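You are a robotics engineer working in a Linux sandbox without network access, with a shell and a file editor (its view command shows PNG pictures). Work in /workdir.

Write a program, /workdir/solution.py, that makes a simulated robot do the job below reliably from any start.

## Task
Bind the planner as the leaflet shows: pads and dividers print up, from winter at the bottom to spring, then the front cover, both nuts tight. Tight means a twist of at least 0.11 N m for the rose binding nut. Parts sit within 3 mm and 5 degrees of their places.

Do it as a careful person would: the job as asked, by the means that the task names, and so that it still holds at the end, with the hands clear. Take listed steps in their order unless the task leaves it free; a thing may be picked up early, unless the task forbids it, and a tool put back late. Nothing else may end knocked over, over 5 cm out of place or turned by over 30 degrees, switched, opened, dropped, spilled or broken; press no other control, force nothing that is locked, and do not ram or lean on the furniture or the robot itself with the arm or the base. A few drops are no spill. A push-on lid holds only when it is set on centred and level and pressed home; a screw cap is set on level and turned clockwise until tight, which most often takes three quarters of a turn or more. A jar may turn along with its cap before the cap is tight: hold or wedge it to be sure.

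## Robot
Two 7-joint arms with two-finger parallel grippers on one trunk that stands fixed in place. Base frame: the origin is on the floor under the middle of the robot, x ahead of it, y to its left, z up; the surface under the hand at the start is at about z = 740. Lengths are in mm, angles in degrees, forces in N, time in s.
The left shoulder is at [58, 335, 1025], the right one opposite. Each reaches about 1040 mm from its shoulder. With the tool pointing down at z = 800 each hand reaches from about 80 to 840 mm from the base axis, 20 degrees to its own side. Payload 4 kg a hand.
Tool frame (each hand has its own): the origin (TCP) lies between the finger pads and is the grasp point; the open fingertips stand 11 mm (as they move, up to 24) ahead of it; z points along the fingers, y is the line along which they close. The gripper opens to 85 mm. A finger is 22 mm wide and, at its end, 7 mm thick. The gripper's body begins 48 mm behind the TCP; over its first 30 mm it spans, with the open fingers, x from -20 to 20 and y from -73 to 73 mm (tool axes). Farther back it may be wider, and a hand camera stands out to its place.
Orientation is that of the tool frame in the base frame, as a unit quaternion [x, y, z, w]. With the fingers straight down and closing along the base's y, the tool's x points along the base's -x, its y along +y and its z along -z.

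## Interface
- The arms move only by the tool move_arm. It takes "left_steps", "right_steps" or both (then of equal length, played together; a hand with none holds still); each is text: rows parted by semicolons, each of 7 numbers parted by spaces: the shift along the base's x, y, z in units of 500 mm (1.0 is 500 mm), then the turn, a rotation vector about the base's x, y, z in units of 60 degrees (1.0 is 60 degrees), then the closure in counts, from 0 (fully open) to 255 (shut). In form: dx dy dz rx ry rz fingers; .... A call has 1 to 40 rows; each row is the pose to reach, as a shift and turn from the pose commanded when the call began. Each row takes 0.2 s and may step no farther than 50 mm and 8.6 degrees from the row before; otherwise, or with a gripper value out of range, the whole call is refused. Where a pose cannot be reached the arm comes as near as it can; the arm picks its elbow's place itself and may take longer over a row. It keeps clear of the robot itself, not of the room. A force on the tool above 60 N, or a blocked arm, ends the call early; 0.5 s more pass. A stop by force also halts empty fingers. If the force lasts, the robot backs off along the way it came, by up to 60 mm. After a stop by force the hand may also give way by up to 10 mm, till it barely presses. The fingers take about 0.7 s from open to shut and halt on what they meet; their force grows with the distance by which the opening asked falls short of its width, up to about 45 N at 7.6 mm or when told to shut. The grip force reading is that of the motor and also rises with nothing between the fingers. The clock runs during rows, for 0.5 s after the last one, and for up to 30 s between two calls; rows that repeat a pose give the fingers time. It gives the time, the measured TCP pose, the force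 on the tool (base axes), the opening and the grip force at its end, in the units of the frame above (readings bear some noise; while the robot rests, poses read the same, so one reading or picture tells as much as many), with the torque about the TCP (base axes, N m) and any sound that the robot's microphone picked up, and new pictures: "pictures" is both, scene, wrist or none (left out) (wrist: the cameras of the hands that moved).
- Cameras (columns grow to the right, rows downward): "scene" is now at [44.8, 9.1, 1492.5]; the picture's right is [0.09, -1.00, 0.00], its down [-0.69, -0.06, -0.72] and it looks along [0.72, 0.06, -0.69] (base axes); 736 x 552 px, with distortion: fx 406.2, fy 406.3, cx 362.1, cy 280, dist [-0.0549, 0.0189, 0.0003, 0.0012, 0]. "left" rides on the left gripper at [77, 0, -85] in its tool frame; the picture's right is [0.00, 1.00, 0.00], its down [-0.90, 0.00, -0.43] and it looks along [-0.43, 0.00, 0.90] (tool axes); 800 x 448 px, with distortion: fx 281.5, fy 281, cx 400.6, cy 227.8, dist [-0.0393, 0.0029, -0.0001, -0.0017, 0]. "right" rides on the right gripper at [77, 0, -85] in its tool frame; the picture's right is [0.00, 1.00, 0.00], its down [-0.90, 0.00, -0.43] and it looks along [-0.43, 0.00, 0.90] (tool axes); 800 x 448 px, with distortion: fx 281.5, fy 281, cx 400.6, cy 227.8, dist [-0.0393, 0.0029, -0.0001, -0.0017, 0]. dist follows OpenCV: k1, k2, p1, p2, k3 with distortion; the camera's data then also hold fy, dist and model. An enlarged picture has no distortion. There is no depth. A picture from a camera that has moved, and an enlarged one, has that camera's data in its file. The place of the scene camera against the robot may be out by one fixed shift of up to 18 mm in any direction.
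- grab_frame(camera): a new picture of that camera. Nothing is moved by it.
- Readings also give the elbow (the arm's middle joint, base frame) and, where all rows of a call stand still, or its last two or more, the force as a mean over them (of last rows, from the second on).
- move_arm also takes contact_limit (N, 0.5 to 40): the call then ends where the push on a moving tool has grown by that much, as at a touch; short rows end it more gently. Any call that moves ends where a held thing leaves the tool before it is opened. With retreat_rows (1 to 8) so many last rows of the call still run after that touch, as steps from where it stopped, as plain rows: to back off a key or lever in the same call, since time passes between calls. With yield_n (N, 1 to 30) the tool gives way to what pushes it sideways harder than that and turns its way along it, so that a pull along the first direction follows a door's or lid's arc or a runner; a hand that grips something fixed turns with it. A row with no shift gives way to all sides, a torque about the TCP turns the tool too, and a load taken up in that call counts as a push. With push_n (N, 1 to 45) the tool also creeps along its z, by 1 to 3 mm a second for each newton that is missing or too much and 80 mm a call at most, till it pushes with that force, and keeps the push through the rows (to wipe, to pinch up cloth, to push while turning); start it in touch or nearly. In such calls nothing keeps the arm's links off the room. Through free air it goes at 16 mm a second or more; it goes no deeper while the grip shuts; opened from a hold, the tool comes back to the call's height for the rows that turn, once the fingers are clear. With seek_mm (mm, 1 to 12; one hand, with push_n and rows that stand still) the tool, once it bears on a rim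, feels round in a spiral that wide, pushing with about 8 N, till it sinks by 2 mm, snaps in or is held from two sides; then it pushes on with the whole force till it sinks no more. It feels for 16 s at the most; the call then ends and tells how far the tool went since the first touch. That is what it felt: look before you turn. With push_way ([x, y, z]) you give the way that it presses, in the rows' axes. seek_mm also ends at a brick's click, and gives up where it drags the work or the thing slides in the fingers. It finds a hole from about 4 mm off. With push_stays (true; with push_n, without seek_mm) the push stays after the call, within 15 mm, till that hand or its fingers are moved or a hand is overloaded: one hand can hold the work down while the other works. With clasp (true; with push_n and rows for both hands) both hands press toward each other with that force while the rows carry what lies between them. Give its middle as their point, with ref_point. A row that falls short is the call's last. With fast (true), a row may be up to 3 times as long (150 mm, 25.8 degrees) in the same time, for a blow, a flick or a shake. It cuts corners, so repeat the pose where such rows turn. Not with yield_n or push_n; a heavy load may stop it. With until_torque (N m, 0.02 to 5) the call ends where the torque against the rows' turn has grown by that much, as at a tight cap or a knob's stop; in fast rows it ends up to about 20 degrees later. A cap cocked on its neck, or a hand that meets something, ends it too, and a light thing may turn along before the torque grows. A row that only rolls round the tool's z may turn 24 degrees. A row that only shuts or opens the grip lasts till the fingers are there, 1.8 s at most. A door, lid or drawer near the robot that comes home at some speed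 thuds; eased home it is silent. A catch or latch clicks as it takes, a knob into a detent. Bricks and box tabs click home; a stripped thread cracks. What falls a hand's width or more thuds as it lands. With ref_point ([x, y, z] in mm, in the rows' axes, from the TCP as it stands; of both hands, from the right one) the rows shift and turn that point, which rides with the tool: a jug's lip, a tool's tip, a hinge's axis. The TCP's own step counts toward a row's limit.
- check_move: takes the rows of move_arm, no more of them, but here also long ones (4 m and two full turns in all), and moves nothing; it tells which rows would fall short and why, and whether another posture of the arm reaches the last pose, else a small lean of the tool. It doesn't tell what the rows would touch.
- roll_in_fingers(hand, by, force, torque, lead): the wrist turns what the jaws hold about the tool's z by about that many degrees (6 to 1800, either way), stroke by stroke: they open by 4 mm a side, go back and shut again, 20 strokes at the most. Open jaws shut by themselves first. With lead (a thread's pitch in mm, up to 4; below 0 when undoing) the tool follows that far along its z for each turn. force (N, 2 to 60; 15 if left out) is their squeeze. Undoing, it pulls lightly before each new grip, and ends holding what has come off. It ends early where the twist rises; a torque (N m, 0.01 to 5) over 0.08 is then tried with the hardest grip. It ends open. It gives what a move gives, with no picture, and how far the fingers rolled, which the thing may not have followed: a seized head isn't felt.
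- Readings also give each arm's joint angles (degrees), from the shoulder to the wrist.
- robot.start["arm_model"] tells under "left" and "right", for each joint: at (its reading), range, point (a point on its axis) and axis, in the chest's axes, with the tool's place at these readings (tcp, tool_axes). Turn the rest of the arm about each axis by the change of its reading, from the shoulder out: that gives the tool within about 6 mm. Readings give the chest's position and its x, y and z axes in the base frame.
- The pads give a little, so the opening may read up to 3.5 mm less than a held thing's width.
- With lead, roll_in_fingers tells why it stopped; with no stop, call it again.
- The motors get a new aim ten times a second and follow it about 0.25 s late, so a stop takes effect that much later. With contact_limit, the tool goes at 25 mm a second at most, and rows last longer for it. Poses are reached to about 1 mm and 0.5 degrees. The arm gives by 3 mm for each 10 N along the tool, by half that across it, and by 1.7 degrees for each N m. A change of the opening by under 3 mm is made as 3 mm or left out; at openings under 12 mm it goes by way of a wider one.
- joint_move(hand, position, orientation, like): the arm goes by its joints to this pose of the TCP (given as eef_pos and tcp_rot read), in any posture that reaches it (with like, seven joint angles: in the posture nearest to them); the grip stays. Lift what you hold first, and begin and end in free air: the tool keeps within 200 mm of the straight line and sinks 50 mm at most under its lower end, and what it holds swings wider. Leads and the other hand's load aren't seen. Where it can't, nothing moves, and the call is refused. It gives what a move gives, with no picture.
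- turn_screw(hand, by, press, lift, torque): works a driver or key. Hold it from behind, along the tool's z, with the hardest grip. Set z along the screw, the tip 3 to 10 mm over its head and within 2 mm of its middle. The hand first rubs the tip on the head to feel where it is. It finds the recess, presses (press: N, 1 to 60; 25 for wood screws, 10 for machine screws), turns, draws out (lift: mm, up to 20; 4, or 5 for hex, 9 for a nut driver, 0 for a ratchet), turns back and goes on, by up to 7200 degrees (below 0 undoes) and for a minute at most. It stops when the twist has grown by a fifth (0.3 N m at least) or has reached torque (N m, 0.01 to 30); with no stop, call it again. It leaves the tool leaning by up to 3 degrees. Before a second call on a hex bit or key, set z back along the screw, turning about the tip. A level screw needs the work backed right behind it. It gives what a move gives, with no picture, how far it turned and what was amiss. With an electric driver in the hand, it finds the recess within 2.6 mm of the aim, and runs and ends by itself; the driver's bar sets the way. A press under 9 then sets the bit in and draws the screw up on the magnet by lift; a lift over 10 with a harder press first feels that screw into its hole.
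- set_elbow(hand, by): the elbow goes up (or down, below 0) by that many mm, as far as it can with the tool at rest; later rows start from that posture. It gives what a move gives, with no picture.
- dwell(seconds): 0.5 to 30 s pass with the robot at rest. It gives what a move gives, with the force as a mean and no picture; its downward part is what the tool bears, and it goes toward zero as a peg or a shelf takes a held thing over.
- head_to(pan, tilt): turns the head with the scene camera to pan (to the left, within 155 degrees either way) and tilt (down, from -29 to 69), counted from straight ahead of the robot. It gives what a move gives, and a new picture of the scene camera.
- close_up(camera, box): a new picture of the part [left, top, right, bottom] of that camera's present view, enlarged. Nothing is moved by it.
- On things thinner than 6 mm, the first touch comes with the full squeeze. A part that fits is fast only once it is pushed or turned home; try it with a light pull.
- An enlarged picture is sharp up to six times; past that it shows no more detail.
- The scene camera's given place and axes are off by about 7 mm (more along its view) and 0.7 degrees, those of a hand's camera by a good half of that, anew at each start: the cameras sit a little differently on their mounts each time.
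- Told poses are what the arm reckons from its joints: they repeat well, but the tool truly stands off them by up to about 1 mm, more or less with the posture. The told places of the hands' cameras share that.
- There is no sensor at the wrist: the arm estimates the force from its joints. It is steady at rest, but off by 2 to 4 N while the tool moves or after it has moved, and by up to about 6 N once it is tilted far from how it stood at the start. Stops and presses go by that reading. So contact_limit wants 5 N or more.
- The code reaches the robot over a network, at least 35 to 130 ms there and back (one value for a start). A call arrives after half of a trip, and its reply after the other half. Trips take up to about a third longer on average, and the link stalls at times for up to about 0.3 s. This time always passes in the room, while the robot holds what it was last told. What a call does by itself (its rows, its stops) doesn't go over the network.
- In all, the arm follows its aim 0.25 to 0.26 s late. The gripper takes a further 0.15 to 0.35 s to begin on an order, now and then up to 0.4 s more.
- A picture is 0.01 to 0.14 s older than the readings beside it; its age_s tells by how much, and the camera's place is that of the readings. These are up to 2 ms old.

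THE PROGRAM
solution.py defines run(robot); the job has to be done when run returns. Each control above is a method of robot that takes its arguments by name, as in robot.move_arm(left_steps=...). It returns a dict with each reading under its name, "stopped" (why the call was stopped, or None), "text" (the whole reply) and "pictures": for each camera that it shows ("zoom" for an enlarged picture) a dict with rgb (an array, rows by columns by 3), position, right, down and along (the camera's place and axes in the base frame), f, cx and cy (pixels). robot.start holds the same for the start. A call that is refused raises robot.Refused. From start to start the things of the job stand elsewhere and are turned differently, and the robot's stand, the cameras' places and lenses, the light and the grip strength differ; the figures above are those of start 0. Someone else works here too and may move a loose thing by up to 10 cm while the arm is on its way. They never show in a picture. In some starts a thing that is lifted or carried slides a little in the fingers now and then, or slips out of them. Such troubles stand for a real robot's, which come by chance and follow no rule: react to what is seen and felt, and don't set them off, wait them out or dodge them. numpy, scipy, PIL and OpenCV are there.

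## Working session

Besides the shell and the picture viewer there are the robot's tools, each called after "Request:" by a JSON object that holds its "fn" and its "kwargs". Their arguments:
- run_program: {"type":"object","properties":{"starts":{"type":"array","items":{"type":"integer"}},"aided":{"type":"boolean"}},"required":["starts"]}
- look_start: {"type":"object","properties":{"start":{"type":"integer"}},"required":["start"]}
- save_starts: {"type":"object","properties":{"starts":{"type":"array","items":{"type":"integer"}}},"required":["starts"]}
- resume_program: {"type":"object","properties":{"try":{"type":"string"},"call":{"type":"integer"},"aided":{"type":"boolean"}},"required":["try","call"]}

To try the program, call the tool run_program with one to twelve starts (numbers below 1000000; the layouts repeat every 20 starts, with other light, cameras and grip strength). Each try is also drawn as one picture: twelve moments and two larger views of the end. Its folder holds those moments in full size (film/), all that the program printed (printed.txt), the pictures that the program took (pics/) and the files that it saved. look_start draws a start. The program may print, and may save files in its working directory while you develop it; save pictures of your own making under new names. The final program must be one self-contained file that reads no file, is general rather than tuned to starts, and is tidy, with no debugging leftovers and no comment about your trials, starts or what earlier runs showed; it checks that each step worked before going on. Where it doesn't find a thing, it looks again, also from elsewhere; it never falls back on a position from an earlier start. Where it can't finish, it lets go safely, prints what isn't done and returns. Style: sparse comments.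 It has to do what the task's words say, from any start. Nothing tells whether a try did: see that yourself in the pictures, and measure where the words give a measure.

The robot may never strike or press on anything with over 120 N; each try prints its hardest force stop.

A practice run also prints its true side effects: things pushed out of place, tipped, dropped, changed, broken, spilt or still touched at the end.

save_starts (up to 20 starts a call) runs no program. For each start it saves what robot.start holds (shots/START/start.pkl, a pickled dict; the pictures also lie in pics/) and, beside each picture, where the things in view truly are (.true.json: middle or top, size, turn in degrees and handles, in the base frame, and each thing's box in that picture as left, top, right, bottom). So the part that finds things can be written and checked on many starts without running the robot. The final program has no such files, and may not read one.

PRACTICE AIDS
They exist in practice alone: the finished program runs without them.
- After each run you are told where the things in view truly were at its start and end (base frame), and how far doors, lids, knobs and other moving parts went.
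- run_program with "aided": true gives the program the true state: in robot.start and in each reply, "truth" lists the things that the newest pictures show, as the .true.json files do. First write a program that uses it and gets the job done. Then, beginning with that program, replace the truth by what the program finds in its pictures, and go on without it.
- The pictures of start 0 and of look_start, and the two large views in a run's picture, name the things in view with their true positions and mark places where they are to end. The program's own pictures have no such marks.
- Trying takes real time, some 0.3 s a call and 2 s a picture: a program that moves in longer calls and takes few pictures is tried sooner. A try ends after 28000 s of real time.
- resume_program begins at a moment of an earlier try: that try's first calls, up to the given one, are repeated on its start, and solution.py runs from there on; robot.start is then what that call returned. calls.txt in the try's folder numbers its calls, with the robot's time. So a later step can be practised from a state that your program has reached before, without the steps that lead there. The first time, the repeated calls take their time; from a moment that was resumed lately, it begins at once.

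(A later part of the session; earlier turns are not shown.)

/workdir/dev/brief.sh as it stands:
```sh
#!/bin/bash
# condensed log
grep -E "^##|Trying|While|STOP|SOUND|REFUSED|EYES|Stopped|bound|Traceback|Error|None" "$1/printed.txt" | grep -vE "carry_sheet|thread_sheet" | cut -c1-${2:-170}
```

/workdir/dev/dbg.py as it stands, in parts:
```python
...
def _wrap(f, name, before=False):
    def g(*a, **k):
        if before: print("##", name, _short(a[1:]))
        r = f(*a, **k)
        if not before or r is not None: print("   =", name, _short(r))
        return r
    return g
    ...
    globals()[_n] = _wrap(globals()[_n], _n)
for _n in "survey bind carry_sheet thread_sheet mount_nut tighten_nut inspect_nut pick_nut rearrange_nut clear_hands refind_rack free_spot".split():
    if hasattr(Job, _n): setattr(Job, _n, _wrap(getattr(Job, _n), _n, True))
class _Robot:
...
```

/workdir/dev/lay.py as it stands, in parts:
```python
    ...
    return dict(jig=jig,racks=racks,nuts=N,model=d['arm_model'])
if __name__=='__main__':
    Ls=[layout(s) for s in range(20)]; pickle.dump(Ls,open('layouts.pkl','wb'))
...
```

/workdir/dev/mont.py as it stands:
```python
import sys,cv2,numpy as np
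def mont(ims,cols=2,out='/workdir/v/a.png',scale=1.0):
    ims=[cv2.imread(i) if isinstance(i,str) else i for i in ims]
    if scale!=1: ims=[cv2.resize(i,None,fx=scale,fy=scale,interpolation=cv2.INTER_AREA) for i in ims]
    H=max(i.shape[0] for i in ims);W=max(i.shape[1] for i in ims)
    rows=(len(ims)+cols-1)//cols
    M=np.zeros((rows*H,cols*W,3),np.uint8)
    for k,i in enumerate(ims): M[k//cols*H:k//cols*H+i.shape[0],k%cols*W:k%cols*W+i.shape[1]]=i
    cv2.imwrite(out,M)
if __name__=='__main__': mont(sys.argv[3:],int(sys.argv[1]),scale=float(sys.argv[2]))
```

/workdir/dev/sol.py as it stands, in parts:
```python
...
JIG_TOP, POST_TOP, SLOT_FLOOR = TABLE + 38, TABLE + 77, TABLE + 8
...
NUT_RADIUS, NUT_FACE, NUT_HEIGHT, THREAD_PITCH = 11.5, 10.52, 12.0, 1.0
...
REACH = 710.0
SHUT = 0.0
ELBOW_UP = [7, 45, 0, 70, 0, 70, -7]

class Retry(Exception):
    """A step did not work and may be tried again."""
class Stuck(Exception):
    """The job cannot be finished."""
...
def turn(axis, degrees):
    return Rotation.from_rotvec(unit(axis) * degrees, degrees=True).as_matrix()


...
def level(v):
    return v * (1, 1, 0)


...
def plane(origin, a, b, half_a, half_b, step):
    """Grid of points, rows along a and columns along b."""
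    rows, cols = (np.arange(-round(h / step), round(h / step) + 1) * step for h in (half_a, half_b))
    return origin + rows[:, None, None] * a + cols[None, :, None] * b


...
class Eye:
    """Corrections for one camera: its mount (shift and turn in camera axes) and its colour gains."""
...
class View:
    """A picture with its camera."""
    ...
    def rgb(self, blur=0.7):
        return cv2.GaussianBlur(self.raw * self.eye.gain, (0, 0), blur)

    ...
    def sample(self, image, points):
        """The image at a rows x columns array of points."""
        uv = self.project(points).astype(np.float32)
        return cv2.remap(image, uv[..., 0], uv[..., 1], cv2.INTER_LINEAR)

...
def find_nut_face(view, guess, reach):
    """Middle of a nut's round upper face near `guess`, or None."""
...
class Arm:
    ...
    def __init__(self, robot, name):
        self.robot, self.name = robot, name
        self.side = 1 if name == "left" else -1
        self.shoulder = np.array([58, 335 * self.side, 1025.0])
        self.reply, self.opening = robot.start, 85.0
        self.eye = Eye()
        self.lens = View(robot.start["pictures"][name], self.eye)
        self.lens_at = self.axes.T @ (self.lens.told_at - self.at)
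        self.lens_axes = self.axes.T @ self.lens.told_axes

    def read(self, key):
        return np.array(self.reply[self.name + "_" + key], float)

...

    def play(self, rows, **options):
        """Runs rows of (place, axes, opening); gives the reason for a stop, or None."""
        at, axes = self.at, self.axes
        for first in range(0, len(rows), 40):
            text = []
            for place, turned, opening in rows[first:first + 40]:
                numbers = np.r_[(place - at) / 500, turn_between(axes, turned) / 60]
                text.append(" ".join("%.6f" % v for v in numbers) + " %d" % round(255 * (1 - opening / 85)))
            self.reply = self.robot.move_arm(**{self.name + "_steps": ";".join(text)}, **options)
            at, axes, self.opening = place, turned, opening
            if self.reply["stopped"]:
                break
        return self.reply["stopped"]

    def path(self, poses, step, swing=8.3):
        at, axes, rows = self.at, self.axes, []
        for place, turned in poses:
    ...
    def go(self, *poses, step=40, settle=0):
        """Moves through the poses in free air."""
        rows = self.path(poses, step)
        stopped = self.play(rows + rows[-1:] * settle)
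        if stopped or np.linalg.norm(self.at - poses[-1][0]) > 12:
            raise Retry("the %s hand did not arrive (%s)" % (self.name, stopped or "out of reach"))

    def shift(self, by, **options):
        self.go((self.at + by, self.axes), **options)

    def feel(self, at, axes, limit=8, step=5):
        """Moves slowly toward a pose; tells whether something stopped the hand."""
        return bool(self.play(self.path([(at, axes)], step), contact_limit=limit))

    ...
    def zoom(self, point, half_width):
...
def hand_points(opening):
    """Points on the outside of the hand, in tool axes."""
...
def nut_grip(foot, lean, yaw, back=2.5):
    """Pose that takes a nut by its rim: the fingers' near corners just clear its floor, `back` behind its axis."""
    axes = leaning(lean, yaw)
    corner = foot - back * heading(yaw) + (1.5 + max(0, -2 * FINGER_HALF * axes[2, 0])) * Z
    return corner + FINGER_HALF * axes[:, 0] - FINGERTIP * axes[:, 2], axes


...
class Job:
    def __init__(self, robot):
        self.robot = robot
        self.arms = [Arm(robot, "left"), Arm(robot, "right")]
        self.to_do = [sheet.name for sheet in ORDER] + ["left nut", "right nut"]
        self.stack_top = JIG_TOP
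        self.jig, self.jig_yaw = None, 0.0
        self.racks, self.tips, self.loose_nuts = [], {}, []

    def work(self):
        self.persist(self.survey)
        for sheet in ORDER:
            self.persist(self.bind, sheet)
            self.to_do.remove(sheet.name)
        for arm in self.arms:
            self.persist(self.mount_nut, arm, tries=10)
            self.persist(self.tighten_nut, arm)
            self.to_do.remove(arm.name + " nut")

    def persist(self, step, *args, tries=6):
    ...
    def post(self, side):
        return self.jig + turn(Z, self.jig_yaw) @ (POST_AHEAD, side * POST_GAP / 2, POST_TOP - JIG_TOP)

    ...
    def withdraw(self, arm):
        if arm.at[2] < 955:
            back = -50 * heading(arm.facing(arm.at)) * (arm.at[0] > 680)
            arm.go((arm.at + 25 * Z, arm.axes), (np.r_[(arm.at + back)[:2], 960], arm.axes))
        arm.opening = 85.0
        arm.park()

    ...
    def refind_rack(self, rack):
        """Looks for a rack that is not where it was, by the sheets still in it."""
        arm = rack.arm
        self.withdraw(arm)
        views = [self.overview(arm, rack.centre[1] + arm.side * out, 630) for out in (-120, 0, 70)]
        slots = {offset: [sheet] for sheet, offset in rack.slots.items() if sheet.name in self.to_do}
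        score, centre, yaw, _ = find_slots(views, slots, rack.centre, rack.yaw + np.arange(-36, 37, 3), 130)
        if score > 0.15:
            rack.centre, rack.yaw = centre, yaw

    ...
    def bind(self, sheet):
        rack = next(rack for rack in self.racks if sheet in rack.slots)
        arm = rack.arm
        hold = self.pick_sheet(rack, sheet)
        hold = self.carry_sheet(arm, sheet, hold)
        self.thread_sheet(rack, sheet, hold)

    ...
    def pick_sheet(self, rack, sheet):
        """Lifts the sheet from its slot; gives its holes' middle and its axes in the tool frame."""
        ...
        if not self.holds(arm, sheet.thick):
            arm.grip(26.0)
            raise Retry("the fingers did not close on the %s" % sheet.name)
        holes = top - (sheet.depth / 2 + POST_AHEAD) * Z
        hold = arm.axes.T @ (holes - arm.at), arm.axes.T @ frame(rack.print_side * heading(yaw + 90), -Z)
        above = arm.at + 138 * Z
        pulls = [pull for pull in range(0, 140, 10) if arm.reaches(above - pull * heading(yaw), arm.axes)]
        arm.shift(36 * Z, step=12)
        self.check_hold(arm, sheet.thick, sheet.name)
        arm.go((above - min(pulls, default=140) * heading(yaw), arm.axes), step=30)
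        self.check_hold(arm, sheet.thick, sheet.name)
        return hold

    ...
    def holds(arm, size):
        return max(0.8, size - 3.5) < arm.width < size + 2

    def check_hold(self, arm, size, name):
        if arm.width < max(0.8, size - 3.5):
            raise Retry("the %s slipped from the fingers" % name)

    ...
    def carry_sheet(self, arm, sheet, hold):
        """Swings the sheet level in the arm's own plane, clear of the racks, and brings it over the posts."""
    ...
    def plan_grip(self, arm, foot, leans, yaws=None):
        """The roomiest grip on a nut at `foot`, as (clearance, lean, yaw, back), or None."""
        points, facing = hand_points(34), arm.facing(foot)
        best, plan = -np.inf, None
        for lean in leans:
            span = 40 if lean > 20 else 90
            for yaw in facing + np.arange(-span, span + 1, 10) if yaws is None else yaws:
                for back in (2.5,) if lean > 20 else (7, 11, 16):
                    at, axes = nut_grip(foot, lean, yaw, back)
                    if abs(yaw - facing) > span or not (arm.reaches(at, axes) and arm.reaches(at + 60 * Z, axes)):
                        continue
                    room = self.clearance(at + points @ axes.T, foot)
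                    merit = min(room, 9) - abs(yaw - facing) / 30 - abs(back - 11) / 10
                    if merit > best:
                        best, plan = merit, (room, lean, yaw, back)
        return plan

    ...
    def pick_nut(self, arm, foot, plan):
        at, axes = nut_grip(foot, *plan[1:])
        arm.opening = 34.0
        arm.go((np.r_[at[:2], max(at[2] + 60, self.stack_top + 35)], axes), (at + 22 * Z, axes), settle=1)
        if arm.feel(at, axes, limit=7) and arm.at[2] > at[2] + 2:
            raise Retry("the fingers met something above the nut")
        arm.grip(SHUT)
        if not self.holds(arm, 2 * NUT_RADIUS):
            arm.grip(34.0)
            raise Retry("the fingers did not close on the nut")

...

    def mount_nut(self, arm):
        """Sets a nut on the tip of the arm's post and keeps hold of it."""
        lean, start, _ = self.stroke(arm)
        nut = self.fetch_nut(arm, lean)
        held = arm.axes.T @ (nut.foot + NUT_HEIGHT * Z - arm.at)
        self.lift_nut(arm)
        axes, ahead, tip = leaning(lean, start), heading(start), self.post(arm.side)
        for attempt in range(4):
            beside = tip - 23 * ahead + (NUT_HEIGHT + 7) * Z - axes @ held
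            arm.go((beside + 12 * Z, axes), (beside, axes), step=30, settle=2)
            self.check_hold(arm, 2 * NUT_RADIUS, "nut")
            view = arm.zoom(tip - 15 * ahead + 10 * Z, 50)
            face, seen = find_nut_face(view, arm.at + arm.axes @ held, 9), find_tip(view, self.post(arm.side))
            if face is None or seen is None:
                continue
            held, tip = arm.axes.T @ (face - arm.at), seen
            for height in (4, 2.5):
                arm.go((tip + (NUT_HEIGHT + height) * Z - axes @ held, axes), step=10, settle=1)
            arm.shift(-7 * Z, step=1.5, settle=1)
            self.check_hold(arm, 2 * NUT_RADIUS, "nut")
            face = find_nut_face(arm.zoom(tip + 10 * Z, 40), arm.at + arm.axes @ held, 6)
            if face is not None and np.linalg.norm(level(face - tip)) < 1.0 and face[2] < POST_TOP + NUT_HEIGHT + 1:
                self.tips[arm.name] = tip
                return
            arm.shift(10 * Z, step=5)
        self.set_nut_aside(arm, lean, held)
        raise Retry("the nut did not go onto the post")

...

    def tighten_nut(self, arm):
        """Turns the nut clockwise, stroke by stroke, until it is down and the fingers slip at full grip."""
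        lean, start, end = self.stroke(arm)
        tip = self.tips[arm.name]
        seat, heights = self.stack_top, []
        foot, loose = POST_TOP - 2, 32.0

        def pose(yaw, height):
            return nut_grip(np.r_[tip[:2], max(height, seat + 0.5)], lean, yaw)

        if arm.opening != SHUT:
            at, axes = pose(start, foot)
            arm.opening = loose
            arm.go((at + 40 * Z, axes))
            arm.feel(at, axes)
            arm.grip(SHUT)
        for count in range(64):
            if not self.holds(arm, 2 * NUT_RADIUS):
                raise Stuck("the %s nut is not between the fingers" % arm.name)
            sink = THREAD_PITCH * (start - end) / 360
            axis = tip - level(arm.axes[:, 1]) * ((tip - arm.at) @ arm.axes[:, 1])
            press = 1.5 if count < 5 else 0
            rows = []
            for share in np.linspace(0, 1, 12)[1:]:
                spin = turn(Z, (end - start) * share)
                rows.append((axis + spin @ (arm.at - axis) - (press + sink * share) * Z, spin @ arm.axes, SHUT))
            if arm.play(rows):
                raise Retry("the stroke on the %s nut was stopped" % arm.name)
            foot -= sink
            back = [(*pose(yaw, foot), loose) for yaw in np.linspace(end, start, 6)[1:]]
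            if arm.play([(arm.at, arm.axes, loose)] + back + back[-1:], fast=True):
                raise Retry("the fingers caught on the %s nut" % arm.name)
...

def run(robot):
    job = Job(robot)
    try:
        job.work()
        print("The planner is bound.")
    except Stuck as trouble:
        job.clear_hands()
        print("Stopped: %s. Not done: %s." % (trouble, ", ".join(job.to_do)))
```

```bash
cd /workdir && awk '/## mount_nut/{f=1} f' runs/011_start3/printed.txt | grep -E "^##|find_nut_face|find_tip" | cut -c1-150; ls runs/011_start3/pics | grep png | tail -40 | tr '\n' ' '
```

```text
## mount_nut (left)
## inspect_nut (left, [721.  42. 740.])
   = find_nut_face [720.96  41.53 752.76]
## pick_nut (left, [720.96  41.53 740.  ], (8.05, 46, 6.12, 2.50))
   = find_nut_face [835.29   0.54 836.51]
   = find_tip [856.81   9.15 817.  ]
   = find_nut_face [857.4    9.34 828.02]
## tighten_nut (left)
   = find_nut_face [857.54   9.69 827.74]
   = find_nut_face [856.57  10.17 826.55]
   = find_nut_face [856.64  10.2  825.96]
   = find_nut_face [856.98  10.33 825.24]
   = find_nut_face [856.31  10.35 824.73]
   = find_nut_face [856.68  10.39 823.86]
   = find_nut_face [856.6   10.51 823.47]
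   = find_nut_face [856.49  10.38 823.  ]
   = find_nut_face [856.62  10.15 822.53]
   = find_nut_face [857.57  10.42 822.  ]
   = find_nut_face [857.5    9.89 821.7 ]
## mount_nut (right)
## inspect_nut (right, [683.5 -13.5 740. ])
   = find_nut_face [682.77 -13.17 751.59]
## pick_nut (right, [682.77 -13.17 740.  ], (38.96, 38, 27.25, 2.50))
## clear_hands ()
## mount_nut (right)
## inspect_nut (right, [718. -75. 740.])
   = find_nut_face [715.78 -75.14 751.96]
## pick_nut (right, [715.78 -75.14 740.  ], (10.79, 38, 11.56, 2.50))
   = find_nut_face [844.97 -90.34 836.18]
   = find_tip [856.21 -70.65 817.  ]
   = find_nut_face [856.59 -70.83 826.27]
## tighten_nut (right)
   = find_nut_face [856.86 -71.09 826.37]
   = find_nut_face [856.43 -71.06 825.05]
   = find_nut_face [856.11 -70.92 824.4 ]
   = find_nut_face [856.82 -71.07 823.48]
   = find_nut_face [856.29 -70.85 822.47]
   = find_nut_face [856.3  -71.07 821.77]
   = find_nut_face [856.13 -70.94 820.74]
   = find_nut_face [856.1  -70.95 820.4 ]
266_zoom.png 268_zoom.png 270_zoom.png 273_zoom.png 276_zoom.png 282_left.png 284_left.png 287_left.png 288_zoom.png 294_zoom.png 298_zoom.png 301_zoom.png 316_zoom.png 330_zoom.png 344_zoom.png 358_zoom.png 372_zoom.png 386_zoom.png 400_zoom.png 414_zoom.png 428_zoom.png 442_zoom.png 447_right.png 449_right.png 451_right.png 452_zoom.png 461_right.png 463_right.png 465_right.png 466_zoom.png 473_zoom.png 477_zoom.png 480_zoom.png 493_zoom.png 507_zoom.png 521_zoom.png 534_zoom.png 548_zoom.png 562_zoom.png 575_zoom.png 
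```

```bash
cd /workdir && ls -l --time-style=full-iso runs/011_start3/pics/00[0-9]_* runs/011_start3/pics/575_zoom.png runs/011_start3/film.png | awk '{print $6,$7,$9}' | head -20; cd runs/011_start3/pics && python3 /workdir/dev/mont.py 3 0.6 276_zoom.png 288_zoom.png 294_zoom.png 428_zoom.png 442_zoom.png 575_zoom.png
```

```text
1970-01-01 00:00:00.000000000 runs/011_start3/film.png
1970-01-01 00:00:00.000000000 runs/011_start3/pics/000_left.json
1970-01-01 00:00:00.000000000 runs/011_start3/pics/000_left.png
1970-01-01 00:00:00.000000000 runs/011_start3/pics/000_right.json
1970-01-01 00:00:00.000000000 runs/011_start3/pics/000_right.png
1970-01-01 00:00:00.000000000 runs/011_start3/pics/000_scene.json
1970-01-01 00:00:00.000000000 runs/011_start3/pics/000_scene.png
1970-01-01 00:00:00.000000000 runs/011_start3/pics/006_left.json
1970-01-01 00:00:00.000000000 runs/011_start3/pics/006_left.png
1970-01-01 00:00:00.000000000 runs/011_start3/pics/008_right.json
1970-01-01 00:00:00.000000000 runs/011_start3/pics/008_right.png
1970-01-01 00:00:00.000000000 runs/011_start3/pics/575_zoom.png
```

View /workdir/v/a.png

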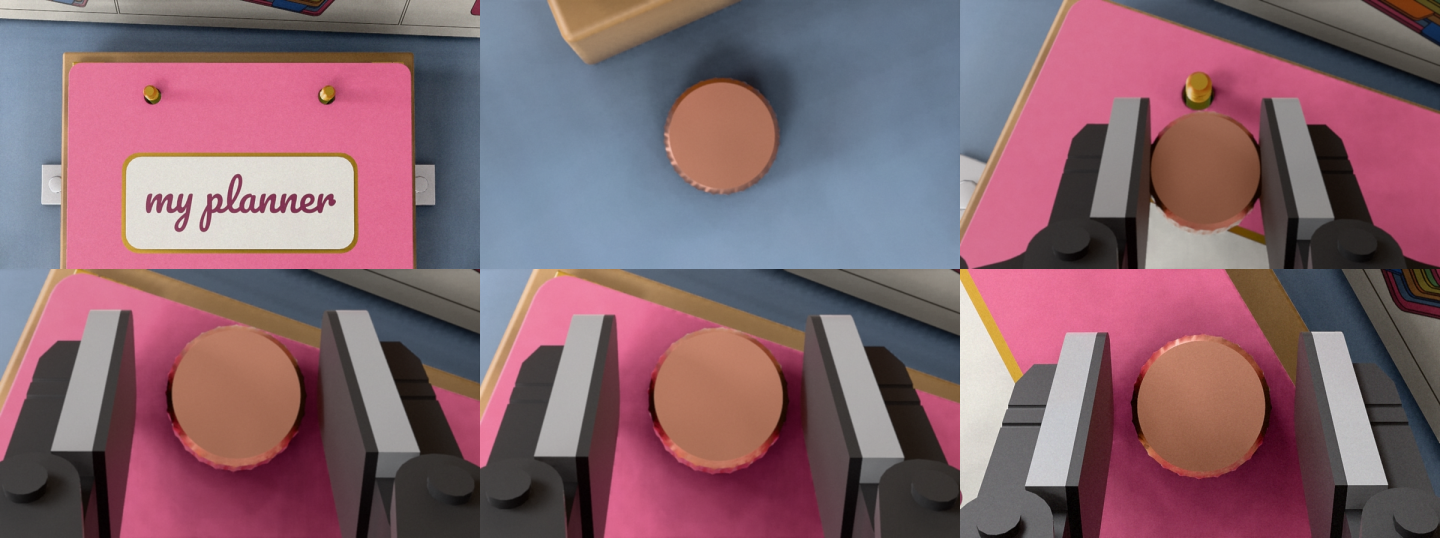

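```bash
cd /workdir/dev && cat ut.py | head -30; cat > t5.py <<'E'
import sys, json, numpy as np, cv2, re
from PIL import Image
import sol
from sol import *
def load(path, eye):
    d=json.load(open(path.replace('.png','.json'))); d['rgb']=np.array(Image.open(path).convert('RGB'))
    return View(d, eye)
def eyes(run):
    line=[l for l in open(run+'/printed.txt') if l.startswith('EYES')][-1]
    out=[]
    for m,g in eval(line[5:]):
        e=Eye(); e.mount=np.array(m); e.gain=np.array(g,np.float32); out.append(e)
    return out
if __name__=='__main__':
    run='/workdir/runs/011_start3'
    L,R=eyes(run)
    tiles=[]
    for eye,tip,names in ((L,[856.8,9.2],[301,316,330,344,358,372,386,400,414,428,442]),(R,[856.2,-70.6],[480,493,507,521,534,548,562,575])):
        prev=None
        for n in names:
            v=load(f'{run}/pics/{n}_zoom.png',eye)
            f=find_nut_face(v,np.r_[tip,824.],5)
            g=plane(f,X,Y,12.5,12.5,0.125)
            im=v.sample(v.rgb(1.5),g).sum(2)
            r=np.linalg.norm(g-f,axis=2); m=r<9.5
            d=(g-f)[...,:2]
            A=np.stack([np.ones_like(r),d[...,0],d[...,1]],-1)
            c=np.linalg.lstsq(A[m],im[m],rcond=None)[0]
            res=(im-A@c)/c[0]
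            tiles.append(np.clip(128+res*m*4000,0,255).astype(np.uint8))
            print(n,f.round(2),res[m].std().round(4))
    while len(tiles)%7: tiles.append(tiles[0]*0)
    Image.fromarray(np.vstack([np.hstack(tiles[i:i+7]) for i in range(0,len(tiles),7)])).save('/workdir/v/a.png')
E
python3 t5.py
```

```text
import json,cv2,numpy as np,glob,os
from base import *
from mont import mont
def load(f):
    c=json.load(open(f[:-4]+'.json'))
    for k in ('position','right','down','along','dist'):
        if k in c: c[k]=np.array(c[k],float)
    c['rgb']=cv2.imread(f)[:,:,::-1].copy(); return c
def rect(c,o,a,b,na,nb,s):
    A,B=np.meshgrid(np.arange(na)*s,np.arange(nb)*s)
    uv=project(c,o+A[...,None]*a+B[...,None]*b).astype(np.float32)
    return cv2.remap(c['rgb'],uv[...,0],uv[...,1],cv2.INTER_LINEAR)
def grid(im,s,step,o=(0,0)):
    im=im.copy()
    for k in range(0,int(im.shape[1]*s)+1,step):
        cv2.line(im,(int(k/s),0),(int(k/s),im.shape[0]),(0,255,0),1); cv2.putText(im,str(k+o[0]),(int(k/s)+2,12),0,.4,(255,0,0),1)
    for k in range(0,int(im.shape[0]*s)+1,step):
        cv2.line(im,(0,int(k/s)),(im.shape[1],int(k/s)),(0,255,0),1); cv2.putText(im,str(k+o[1]),(2,int(k/s)+12),0,.4,(255,0,0),1)
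    return im
301 [857.56   9.7  827.7 ] 0.0134
316 [856.58  10.18 826.62] 0.0153
330 [856.63  10.2  825.99] 0.0185
344 [856.97  10.34 825.28] 0.0296
358 [856.32  10.35 824.74] 0.0214
372 [856.68  10.39 823.9 ] 0.0205
386 [856.59  10.52 823.51] 0.0198
400 [856.5   10.38 823.03] 0.0234
414 [856.63  10.16 822.5 ] 0.0182
428 [857.57  10.43 822.06] 0.0181
442 [857.5    9.89 821.65] 0.0176
480 [856.87 -71.09 826.35] 0.0224
493 [856.44 -71.06 825.05] 0.0235
507 [856.11 -70.92 824.47] 0.0231
521 [856.81 -71.08 823.5 ] 0.0235
534 [856.29 -70.85 822.42] 0.0229
548 [856.3  -71.07 821.75] 0.0227
562 [856.14 -70.95 820.7 ] 0.0231
575 [856.11 -70.94 820.5 ] 0.0251
```

View /workdir/v/a.png

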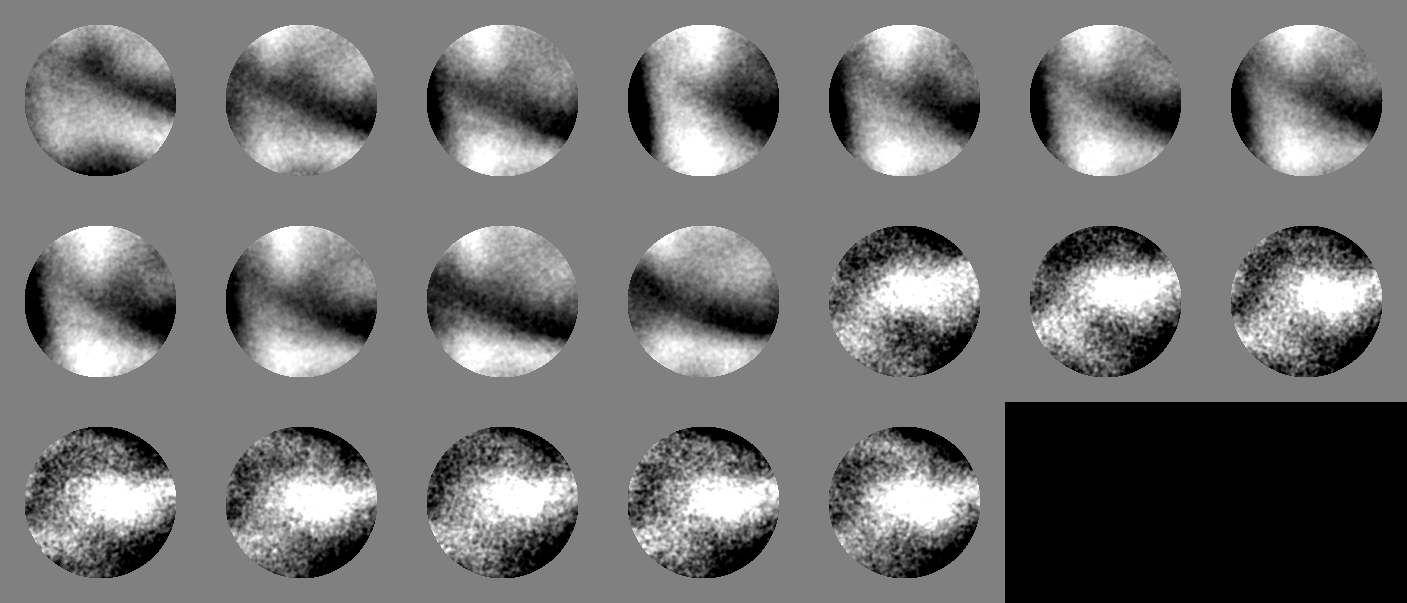

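```bash
cd /workdir/dev && cp sol.py sol_v1.py && python3 - <<'E'
s=open('sol.py').read()
def rep(a,b,n=1):
    global s
    assert s.count(a)>=1,a
    s=s.replace(a,b) if n==0 else s.replace(a,b,n)
rep('''        self.reply, self.opening = robot.start, 85.0
''','''        self.reply, self.opening = robot.start, 85.0
        self.commanded = self.at, self.axes
''')
rep('''    def play(self, rows, **options):
        """Runs rows of (place, axes, opening); gives the reason for a stop, or None."""
        at, axes = self.at, self.axes
''','''    def play(self, rows, braced=False, **options):
        """Runs rows of (place, axes, opening); gives the reason for a stop, or None.

        A hand that is braced on something fixed stands off its commanded pose, so its rows count from that.
        """
        at, axes = self.commanded if braced else (self.at, self.axes)
''')
rep('''            at, axes, self.opening = place, turned, opening
            if self.reply["stopped"]:
                break
        return self.reply["stopped"]
''','''            at, axes, self.opening = place, turned, opening
            if self.reply["stopped"]:
                at, axes = self.at, self.axes
                break
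        self.commanded = at, axes
        return self.reply["stopped"]
''')
rep('''        self.racks, self.tips, self.loose_nuts = [], {}, []
''','''        self.racks, self.tips, self.loose_nuts, self.capped = [], {}, [], {}
''')
rep('''            self.persist(self.mount_nut, arm, tries=10)
            self.persist(self.tighten_nut, arm)
''','''            self.persist(self.fit_nut, arm, tries=12)
''')
rep('''        hold = self.carry_sheet(arm, sheet, hold)
''','''        self.carry_sheet(rack.arm, sheet, hold)
''')
rep('''        arm = rack.arm
        hold = self.pick_sheet(rack, sheet)
''','''        hold = self.pick_sheet(rack, sheet)
''')
rep('''        self.check_hold(arm, sheet.thick, sheet.name)
        return hold

    def thread_sheet''','''        self.check_hold(arm, sheet.thick, sheet.name)

    def thread_sheet''')
rep('''    def mount_nut(self, arm):
        """Sets a nut on the tip of the arm's post and keeps hold of it."""
''','''    def fit_nut(self, arm):
        if arm not in self.capped:
            self.capped[arm] = self.mount_nut(arm)
        self.tighten_nut(arm, self.capped[arm])

    def mount_nut(self, arm):
        """Sets a nut on the arm's post and keeps hold of it; gives the post's tip."""
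''')
rep('''                self.tips[arm.name] = tip
                return
''','''                return tip
''')
i=s.index('    def tighten_nut(self, arm):'); j=s.index('def run(robot):')
s=s[:i]+'''    def nut_level(self, arm, tip, guess):
        """Height of the underside of the nut on that post."""
        for half_width in (40, 60):
            face = find_nut_face(arm.zoom(tip, half_width), np.r_[tip[:2], guess + NUT_HEIGHT], 5)
            if face is not None and np.linalg.norm(level(face - tip)) < 3:
                return face[2] - NUT_HEIGHT
        del self.capped[arm]
        raise Retry("the %s nut is not on its post" % arm.name)

    def tighten_nut(self, arm, tip):
        """Turns the nut clockwise in strokes until it is down and stays put under the full grip."""
        lean, start, end = self.stroke(arm)
        yaws = np.linspace(start, end, 11)
        seat, foot, levels = self.stack_top, POST_TOP - 2, []

        def row(yaw, height, opening):
            return (*nut_grip(np.r_[tip[:2], max(height, seat + 0.5)], lean, yaw), opening)

        if arm.opening == SHUT:
            grip = []
            offset = arm.commanded[0] - row(start, foot - 3, SHUT)[0]
        else:
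            at, axes, arm.opening = row(start, foot, LOOSE)
            arm.go((at + 40 * Z, axes), (at + 15 * Z, axes), settle=2)
            foot = self.nut_level(arm, tip, foot)
            arm.feel(*row(start, foot, LOOSE)[:2])
            grip, offset = [row(start, foot, LOOSE), row(start, foot, SHUT)], 0
        for count in range(80):
            press = 3 if foot > POST_TOP - 3 else 0
            stroke = [row(yaw, foot - press, SHUT) for yaw in yaws[1:]]
            if arm.play(grip + stroke, braced=not grip):
                raise Retry("a stroke on the %s nut was stopped" % arm.name)
            gripped = self.holds(arm, 2 * NUT_RADIUS)
            foot -= THREAD_PITCH * (start - end) / 360
            back = [(*arm.commanded, LOOSE)] + [row(yaw, foot, LOOSE) for yaw in yaws[-2::-1]]
            if arm.play(back + back[-1:], braced=True):
                raise Retry("the fingers caught on the %s nut" % arm.name)
            if count % 4 == 0 or not gripped:
                foot = self.nut_level(arm, tip, max(foot, seat))
                if not gripped:
                    raise Retry("the fingers did not close on the %s nut" % arm.name)
                levels.append(foot)
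                if len(levels) > 2 and levels[-3] - foot < (start - end) / 100 and foot < seat + 2.5:
                    arm.shift(45 * Z, step=15)
                    return self.withdraw(arm)
            grip = [row(start, foot, LOOSE), row(start, foot, SHUT)]
        raise Stuck("the %s nut does not come down" % arm.name)


'''+s[j:]
s=s.replace('''            grip = []
            offset = arm.commanded[0] - row(start, foot - 3, SHUT)[0]
''','''            grip = []
''').replace('''            grip, offset = [row(start, foot, LOOSE), row(start, foot, SHUT)], 0
''','''            grip = [row(start, foot, LOOSE), row(start, foot, SHUT)]
''')
rep('SHUT = 0.0\n','SHUT, LOOSE = 0.0, 34.0\n')
s=s.replace('arm.opening = 34.0','arm.opening = LOOSE').replace('arm.grip(34.0)','arm.grip(LOOSE)').replace('hand_points(34)','hand_points(LOOSE)')
open('sol.py','w').write(s)
E
cd .. && cat dev/sol.py dev/dbg.py > solution.py && python3 -c "import solution"
```

```text
(no output)
```

```bash
cd /workdir/dev && python3 - <<'E'
s=open('sol.py').read()
i=s.index('        if arm.opening == SHUT:\n            grip = []'); j=s.index('            gripped = self.holds(arm, 2 * NUT_RADIUS)')
s=s[:i]+'''        if arm.opening != SHUT:
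            at, axes, arm.opening = row(start, foot, LOOSE)
            arm.go((at + 40 * Z, axes), (at + 15 * Z, axes), settle=2)
            foot = self.nut_level(arm, tip, foot)
            arm.feel(*row(start, foot, LOOSE)[:2])
        for count in range(80):
            braced = arm.opening == SHUT
            at, axes = arm.commanded if braced else row(start, foot, SHUT)[:2]
            grip = [] if braced else [(at, axes, LOOSE), (at, axes, SHUT)]
            press = 2.5 * (foot > POST_TOP - 3 and not braced)
            spins = [turn(Z, yaw - start) for yaw in yaws[1:]]
            if arm.play(grip + [(tip + spin @ (at - tip) - press * Z, spin @ axes, SHUT) for spin in spins], braced):
                raise Retry("a stroke on the %s nut was stopped" % arm.name)
'''+s[j:]
s=s.replace('''            grip = [row(start, foot, LOOSE), row(start, foot, SHUT)]
        raise Stuck''','''        raise Stuck''')
open('sol.py','w').write(s)
d=open('dbg.py').read()
d=d.replace('mount_nut tighten_nut','mount_nut tighten_nut nut_level').replace('''    if hasattr(Job, _n): setattr(Job, _n, _wrap(getattr(Job, _n), _n, True))''','''    if hasattr(Job, _n): setattr(Job, _n, _wrap(getattr(Job, _n), _n, _n != "nut_level"))''').replace(' carry_sheet thread_sheet','')
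d+='''
_finish = _run
def run(robot):
    try: _finish(_Robot(robot))
    finally: print("\\n" * 1 + "." * 3000)
'''
open('dbg.py','w').write(d)
E
sed -i 's/    finally: print.*/    finally: print(" " * 2500 + "end")/' dbg.py
sed -n '/def tighten_nut/,/^def run/p' sol.py; cd .. && cat dev/sol.py dev/dbg.py > solution.py && python3 -c "import solution"
```

```text
    def tighten_nut(self, arm, tip):
        """Turns the nut clockwise in strokes until it is down and stays put under the full grip."""
        lean, start, end = self.stroke(arm)
        yaws = np.linspace(start, end, 11)
        seat, foot, levels = self.stack_top, POST_TOP - 2, []

        def row(yaw, height, opening):
            return (*nut_grip(np.r_[tip[:2], max(height, seat + 0.5)], lean, yaw), opening)

        if arm.opening != SHUT:
            at, axes, arm.opening = row(start, foot, LOOSE)
            arm.go((at + 40 * Z, axes), (at + 15 * Z, axes), settle=2)
            foot = self.nut_level(arm, tip, foot)
            arm.feel(*row(start, foot, LOOSE)[:2])
        for count in range(80):
            braced = arm.opening == SHUT
            at, axes = arm.commanded if braced else row(start, foot, SHUT)[:2]
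            grip = [] if braced else [(at, axes, LOOSE), (at, axes, SHUT)]
            press = 2.5 * (foot > POST_TOP - 3 and not braced)
            spins = [turn(Z, yaw - start) for yaw in yaws[1:]]
            if arm.play(grip + [(tip + spin @ (at - tip) - press * Z, spin @ axes, SHUT) for spin in spins], braced):
                raise Retry("a stroke on the %s nut was stopped" % arm.name)
            gripped = self.holds(arm, 2 * NUT_RADIUS)
            foot -= THREAD_PITCH * (start - end) / 360
            back = [(*arm.commanded, LOOSE)] + [row(yaw, foot, LOOSE) for yaw in yaws[-2::-1]]
            if arm.play(back + back[-1:], braced=True):
                raise Retry("the fingers caught on the %s nut" % arm.name)
            if count % 4 == 0 or not gripped:
                foot = self.nut_level(arm, tip, max(foot, seat))
                if not gripped:
                    raise Retry("the fingers did not close on the %s nut" % arm.name)
                levels.append(foot)
                if len(levels) > 2 and levels[-3] - foot < (start - end) / 100 and foot < seat + 2.5:
                    arm.shift(45 * Z, step=15)
                    return self.withdraw(arm)
        raise Stuck("the %s nut does not come down" % arm.name)


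def run(robot):
```

Request:
{"fn": "run_program", "kwargs": {"starts": [0,1,5]}}

```text
start 0: the program ran to its end; ended at 404 s after 235 calls; force stops 0; side effects: none; picture: runs/012_start0/film.png
truly, at the start (base frame, mm): blue page pad middle [720.0, -262.0, 800.0], turned -6.0 degrees; blue tab divider middle [695.0, 410.0, 807.0], turned -159.0 degrees; orange page pad middle [729.0, -182.0, 800.0], turned -6.0 degrees; orange tab divider middle [738.0, 298.0, 807.0], turned -159.0 degrees; yellow page pad middle [716.0, -302.0, 800.0], turned -6.0 degrees; yellow tab divider middle [680.0, 448.0, 807.0], turned -159.0 degrees; green page pad middle [724.0, -222.0, 800.0], turned -6.0 degrees; green tab divider middle [724.0, 336.0, 807.0], turned -159.0 degrees; planner front cover middle [709.0, 373.0, 804.0], turned -159.0 degrees; rose binding nut middle [586.0, 88.0, 746.0], turned -82.0 degrees; rose binding nut middle [653.0, -94.0, 746.0], turned -6.0 degrees; teal earbud case middle [605.0, 660.0, 752.0], turned -20.0 degrees; pink travel mouse middle [620.0, 745.0, 755.0], turned -4.0 degrees; orange battery case middle [700.0, 670.0, 750.0], turned -10.0 degrees; pad rack middle [722.0, -242.0, 771.0], turned -96.0 degrees; grey action camera middle [732.0, 754.0, 761.0], turned 5.0 degrees
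truly, at the end (base frame, mm): blue page pad middle [764.0, 70.0, 780.0], turned -90.0 degrees; blue tab divider middle [757.0, 70.0, 784.0], turned -90.0 degrees; orange page pad middle [764.0, 70.0, 787.0], turned -90.0 degrees; orange tab divider middle [758.0, 70.0, 791.0], turned -90.0 degrees; yellow page pad middle [764.0, 69.0, 794.0], turned -90.0 degrees; yellow tab divider middle [758.0, 69.0, 798.0], turned -90.0 degrees; green page pad middle [765.0, 69.0, 801.0], turned -90.0 degrees; green tab divider middle [721.0, 34.0, 805.0], turned -86.0 degrees; planner front cover middle [709.0, 373.0, 804.0], turned -159.0 degrees; rose binding nut middle [586.0, 88.0, 746.0], turned -82.0 degrees; rose binding nut middle [653.0, -94.0, 746.0], turned -6.0 degrees; pad rack middle [722.0, -242.0, 771.0], turned -96.0 degrees; tab rack middle [709.0, 373.0, 771.0], turned -69.0 degrees; planner back cover middle [765.0, 69.0, 796.0], turned -90.0 degrees; planner leaflet middle [977.0, 169.0, 873.0], turned -98.0 degrees
                                                                                                                                                                                                                                                                                                                                                                                                                                                                                                                                                                                                                                                                                                                                                                                                                                                                                                                                                                                                                                                                                                                                                                                                                                                                                                                                                                                                         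                                                                                                                                                                                                                                                                                                                                                                                                                                                                                                                                                                                                                                                                                                                                                                                                                                                                                                                                                                                                                                                                                                                                                                                       end

start 1: the program ran to its end; ended at 1013 s after 478 calls; force stops 0; side effects: none; picture: runs/012_start1/film.png
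truly, at the start (base frame, mm): blue page pad middle [712.0, -246.0, 800.0], turned 35.0 degrees; blue tab divider middle [656.0, 305.0, 807.0], turned 163.0 degrees; orange page pad middle [666.0, -181.0, 800.0], turned 35.0 degrees; orange tab divider middle [621.0, 190.0, 807.0], turned 163.0 degrees; yellow page pad middle [735.0, -279.0, 800.0], turned 35.0 degrees; yellow tab divider middle [667.0, 343.0, 807.0], turned 163.0 degrees; green page pad middle [689.0, -214.0, 800.0], turned 35.0 degrees; green tab divider middle [633.0, 228.0, 807.0], turned 163.0 degrees; planner front cover middle [644.0, 267.0, 804.0], turned 163.0 degrees; rose binding nut middle [615.0, 42.0, 746.0], turned -91.0 degrees; rose binding nut middle [642.0, -12.0, 746.0], turned -120.0 degrees; pad rack middle [701.0, -230.0, 771.0], turned -55.0 degrees; tab rack middle [644.0, 267.0, 771.0], turned -107.0 degrees; planner back cover middle [765.0, 20.0, 796.0], turned -90.0 degrees
truly, at the end (base frame, mm): blue page pad middle [765.0, 20.0, 780.0], turned -90.0 degrees; blue tab divider middle [757.0, 20.0, 784.0], turned -90.0 degrees; orange page pad middle [765.0, 19.0, 787.0], turned -90.0 degrees; orange tab divider middle [758.0, 20.0, 791.0], turned -90.0 degrees; yellow page pad middle [764.0, 20.0, 794.0], turned -90.0 degrees; yellow tab divider middle [757.0, 20.0, 798.0], turned -90.0 degrees; green page pad middle [764.0, 20.0, 801.0], turned -90.0 degrees; green tab divider middle [757.0, 20.0, 805.0], turned -90.0 degrees; planner front cover middle [764.0, 20.0, 807.0], turned -90.0 degrees; rose binding nut middle [806.0, 60.0, 815.0], turned -145.0 degrees; rose binding nut middle [806.0, -20.0, 815.0], turned -106.0 degrees; tab rack middle [644.0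, 267.0, 771.0], turned -107.0 degrees; pad rack middle [701.0, -230.0, 771.0], turned -55.0 degrees; planner back cover middle [765.0, 20.0, 796.0], turned -90.0 degrees; teal earbud case middle [605.0, 610.0, 752.0], turned -20.0 degrees; orange battery case middle [700.0, 620.0, 750.0], turned -10.0 degrees
                                                                                                                                                                                                                                                                                                                                                                                                                                                                                                                                                                                                                                                                                                                                                                                                                                                                                                                                                                                                                                                                                                                                                                                                                                                                                                                                                                                                                                                                                                                                                                                                                                                                                                                                                                                                                                                                                                                                                                                                                                                                                                                                                                        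                                                                                                                                                                                                                                                                                                                                                                                                                        end

start 5: the program ran to its end; ended at 575 s after 357 calls; force stops 0; side effects: none; picture: runs/012_start5/film.png
truly, at the start (base frame, mm): blue page pad middle [689.0, -224.0, 800.0], turned 36.0 degrees; blue tab divider middle [732.0, 310.0, 807.0], turned 180.0 degrees; orange page pad middle [642.0, -159.0, 800.0], turned 36.0 degrees; orange tab divider middle [732.0, 190.0, 807.0], turned 180.0 degrees; yellow page pad middle [712.0, -256.0, 800.0], turned 36.0 degrees; yellow tab divider middle [733.0, 350.0, 807.0], turned 180.0 degrees; green page pad middle [665.0, -191.0, 800.0], turned 36.0 degrees; green tab divider middle [732.0, 230.0, 807.0], turned 180.0 degrees; planner front cover middle [732.0, 270.0, 804.0], turned 180.0 degrees; rose binding nut middle [566.0, 74.0, 746.0], turned -126.0 degrees; rose binding nut middle [588.0, 6.0, 746.0], turned 36.0 degrees; pad rack middle [677.0, -208.0, 771.0], turned -54.0 degrees; teal earbud case middle [605.0, 610.0, 752.0], turned -20.0 degrees
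truly, at the end (base frame, mm): blue page pad middle [764.0, 20.0, 780.0], turned -90.0 degrees; blue tab divider middle [757.0, 20.0, 784.0], turned -90.0 degrees; orange page pad middle [764.0, 20.0, 787.0], turned -90.0 degrees; orange tab divider middle [758.0, 20.0, 791.0], turned -90.0 degrees; yellow page pad middle [764.0, 20.0, 794.0], turned -90.0 degrees; yellow tab divider middle [758.0, 19.0, 798.0], turned -90.0 degrees; green page pad middle [764.0, 20.0, 801.0], turned -90.0 degrees; green tab divider middle [758.0, 19.0, 805.0], turned -89.0 degrees; planner front cover middle [649.0, 106.0, 783.0], turned -150.0 degrees; rose binding nut middle [566.0, 74.0, 746.0], turned -126.0 degrees; rose binding nut middle [588.0, 6.0, 746.0], turned 36.0 degrees; pad rack middle [676.0, -206.0, 771.0], turned -54.0 degrees; tab rack middle [732.0, 271.0, 771.0], turned -90.0 degrees; planner back cover middle [765.0, 20.0, 796.0], turned -90.0 degrees; teal earbud case middle [605.0, 610.0, 752.0], turned -20.0 degrees; orange battery case middle [700.0, 620.0, 750.0], turned -10.0 degrees
                                                                                                                                                                                                                                                                                                                                                                                                                                                                                                                                                                                                                                                                                                                                                                                                                                                                                                                                                                                                                                                                                                                                                                                                                                                                                                                                 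                                                                                                                                                                                                                                                                                                                                                                                                                                                                                                                                                                                                                                                                                                                                                                                                                                                                                                                                                                                                                                                                                                                                                                                                                                                               end
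```

```bash
cd /workdir; sed -i 's/    finally: print.*/    finally: print("end")/' dev/dbg.py; for s in 0 1 5; do echo "=== $s"; dev/brief.sh runs/012_start$s 200 | grep -v EYES; done
```

```text
=== 0
## survey ()
## bind (winter pad)
## bind (winter divider)
## bind (autumn pad)
## bind (autumn divider)
## bind (summer pad)
## bind (summer divider)
## bind (spring pad)
## bind (spring divider)
   = find_holes None
   = find_holes None
   = find_holes None
   = find_holes None
   = find_holes None
## clear_hands ()
231 t=391.1 move l p[714.8  33.3 833.5] q[ 35  67  -6 101 -38 -73 -78] F[ 1.5 -1.8  3.5] T[ 0.65 -0.14  0.21] w2.1 g39 STOP stopped in row 3 (left hand): the force on the tool changed by as much as wa
Stopped: the holes of the spring divider were not found. Not done: spring divider, front cover, left nut, right nut.
=== 1
## survey ()
## bind (winter pad)
## bind (winter divider)
## bind (autumn pad)
 90 t=156.7 move r p[ 667.4 -180.   993. ] q[  8  49 -17  42  13  90  15] F[-0.7 -0.7  1.2] T[0.17 0.02 0.05] w0.0 g17 STOP stopped in row 4 (right hand): the held thing left the tool; the commanded p
Trying again: the right hand did not arrive (stopped in row 4 (right hand): the held thing left the tool; the commanded pose is now the measured one)
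## clear_hands ()
## bind (autumn pad)
## bind (autumn divider)
## bind (summer pad)
## bind (summer divider)
## bind (spring pad)
## bind (spring divider)
## bind (front cover)
## mount_nut (left)
## inspect_nut (left, [614.5  40.5 740. ])
## pick_nut (left, [614.3   40.06 740.  ], (18.69, 30, -27.93, 2.50))
Trying again: the fingers did not close on the nut
## clear_hands ()
## mount_nut (left)
## inspect_nut (left, [634. 129. 740.])
## rearrange_nut (left, Nut(foot=array([633.83, 128.52, 740.  ]), bore=array([-0., -0., -1.])))
## free_spot (left, 20)
## pick_nut (left, [633.83 128.52 740.  ], (9.28, 20, 60.27, 11))
## inspect_nut (left, [590.    78.84 740.  ])
## pick_nut (left, [590.24  78.06 740.  ], (10.76, 30, -25.77, 2.50))
## tighten_nut (left, [806.43  58.8  817.  ])
## mount_nut (right)
## inspect_nut (right, [641.5 -12.  740. ])
## pick_nut (right, [640.94 -12.57 740.  ], (27.59, 30, 28.95, 2.50))
## tighten_nut (right, [805.34 -21.3  817.  ])
The planner is bound.
=== 5
## survey ()
## bind (winter pad)
## bind (winter divider)
## bind (autumn pad)
## bind (autumn divider)
## bind (summer pad)
## bind (summer divider)
## bind (spring pad)
## bind (spring divider)
## bind (front cover)
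236 t=414.3 move l p[623.9  98.  998.3] q[ 22  45   0  48   0  88 -66] F[-0.1 -2.  -1.1] T[0.17 0.09 0.41] w0.0 g19 STOP stopped in row 6 (left hand): the held thing left the tool; the commanded pose 
Trying again: the left hand did not arrive (stopped in row 6 (left hand): the held thing left the tool; the commanded pose is now the measured one)
## clear_hands ()
## bind (front cover)
## refind_rack (-)
## refind_rack (-)
## refind_rack (-)
## refind_rack (-)
## refind_rack (-)
Trying again: the front cover was not found in its rack
## clear_hands ()
## bind (front cover)
Trying again: the fingers did not close on the front cover
## clear_hands ()
## bind (front cover)
## refind_rack (-)
Trying again: the fingers did not close on the front cover
## clear_hands ()
## bind (front cover)
Trying again: the fingers did not close on the front cover
## clear_hands ()
## bind (front cover)
## refind_rack (-)
Trying again: the fingers did not close on the front cover
## clear_hands ()
## clear_hands ()
Stopped: the fingers did not close on the front cover. Not done: front cover, left nut, right nut.
```

```bash
cd /workdir && awk '/## bind \(spring divider/{f=1} f' runs/012_start0/printed.txt | cut -c1-150 | head -70
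```

```text
## bind (spring divider)
207 t=360.5 move l p[724.1 335.7 903. ] q[ -2  57  -4  40   3  83 -22] F[ 0.2  1.8 -0.8] T[-0.3  -0.08 -0.04] w85.3 g0 
208 pic grab_frame left
   = find_edge (0.91, [723.59 336.92 853.  ], 22.00)
209 t=362.1 move l p[723.2 337.  904.6] q[ -2  57  -4  41   3  83 -23] F[ 2.   1.1 -4.5] T[-0.22  0.34 -0.01] w26.0 g0 
210 t=364.9 move l p[723.8 336.6 855.6] q[ -2  59  -4  45   3  76 -23] F[ 2.7  0.7 -1.3] T[ 0.02  0.31 -0.07] w26.0 g0 
211 pic grab_frame left
   = find_edge (0.92, [724.99 337.46 853.  ], 21.00)
212 t=366.3 move l p[723.5 336.4 856.5] q[ -2  59  -4  46   3  75 -22] F[ 1.2  1.  -0.5] T[-0.25  0.16 -0.21] w2.1 g39 
213 t=367.5 move l p[723.4 337.5 892. ] q[ -2  57  -4  42   3  80 -22] F[ 0.9  1.  -1.4] T[-0.12 -0.1  -0.22] w2.1 g38 
214 t=368.9 move l p[705.4 328.3 994.5] q[ -1  52  -3  35   2  93 -23] F[ 1.5  1.4 -3.6] T[-0.23  0.29 -0.21] w2.1 g39 
215 t=374.9 move l p[710.8  69.  851.8] q[ 33  63  -5 106 -37 -73 -79] F[ 1.6 -3.1 -0.4] T[ 0.72 -0.17  0.46] w2.1 g39 
216 t=378.2 move r p[773.7  69.3 933.9] q[ 35  65   0  25  17  68 -38] F[0.3 0.3 0.4] T[-0.11 -0.09  0.12] w85.3 g0 
217 pic close_up right
   = find_holes [[772.81  62.4  839.94] [770.48 142.37 840.46]]
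   = shows_print True
218 t=380.2 move l p[744.1  37.3 834.8] q[ 33  67  -5  97 -37 -69 -76] F[ 1.  -0.9 -1.4] T[ 0.51 -0.23  0.1 ] w2.1 g39 
219 pic close_up right
   = find_holes None
220 t=381.4 move l p[738.1  33.4 834.6] q[ 34  67  -5  98 -38 -69 -76] F[ 1.4 -1.4  0.2] T[0.63 0.02 0.1 ] w2.1 g39 
221 pic close_up right
   = find_holes None
222 t=382.5 move l p[732.1  37.3 835.6] q[ 34  66  -5  99 -37 -70 -77] F[ 1.4 -2.5  0.7] T[ 0.65 -0.03  0.32] w2.1 g39 
223 pic close_up right
   = find_holes None
224 t=383.7 move l p[725.8  33.1 835.3] q[ 35  66  -6 100 -38 -71 -77] F[ 0.6 -3.2 -0.9] T[ 0.72 -0.11  0.38] w2.1 g39 
225 pic close_up right
   = find_holes None
226 t=384.9 move l p[720.   37.4 835.2] q[ 35  66  -6 101 -38 -72 -78] F[ 0.3 -3.1 -0.4] T[ 0.78 -0.22  0.26] w2.1 g39 
227 pic close_up right
   = find_holes None
228 t=386.1 move l p[713.9  33.3 835. ] q[ 35  66  -6 101 -38 -72 -78] F[ 1.9 -3.4  1.2] T[ 0.73 -0.01  0.48] w2.1 g40 
## clear_hands ()
229 t=387.4 move r p[729.9  44.4 959.6] q[ 36  52   0  47  18  59 -42] F[0.1 0.4 0.6] T[ 0.05 -0.06 -0.14] w84.8 g0 
230 t=389.8 join r p[ 590.1 -280.1 1011. ] q[  0  33 -10  69   6  79 -10] F[ 1.7  0.5 -0.3] T[-0.08  0.17 -0.12] w85.3 g0 
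231 t=391.1 move l p[714.8  33.3 833.5] q[ 35  67  -6 101 -38 -73 -78] F[ 1.5 -1.8  3.5] T[ 0.65 -0.14  0.21] w2.1 g39 STOP stopped in row 3 (left han
232 t=392.3 move l p[713.7  33.2 832.1] q[ 35  66  -6 101 -38 -73 -78] F[ 1.1 -3.7  2. ] T[0.7  0.02 0.54] w10.7 g0 
233 t=393.9 move l p[670.1  34.3 841.2] q[ 38  64  -7 108 -41 -78 -80] F[-0.1 -1.4 -0.1] T[ 0.65 -0.1   0.12] w10.7 g0 
234 t=395.5 move l p[669.7  34.9 960. ] q[ 37  48  -9 112 -45 -69 -70] F[ 2.4 -2.9 -1.3] T[ 0.53 -0.25  0.36] w10.7 g0 
235 t=403.7 join l p[ 590.4  280.  1010.3] q[  0  33 -10  69   5  79  -9] F[ 1.9 -0.5 -1.1] T[ 0.14  0.14 -0.08] w10.7 g0 
Stopped: the holes of the spring divider were not found. Not done: spring divider, front cover, left nut, right nut.
                                                                                                                                                      
```

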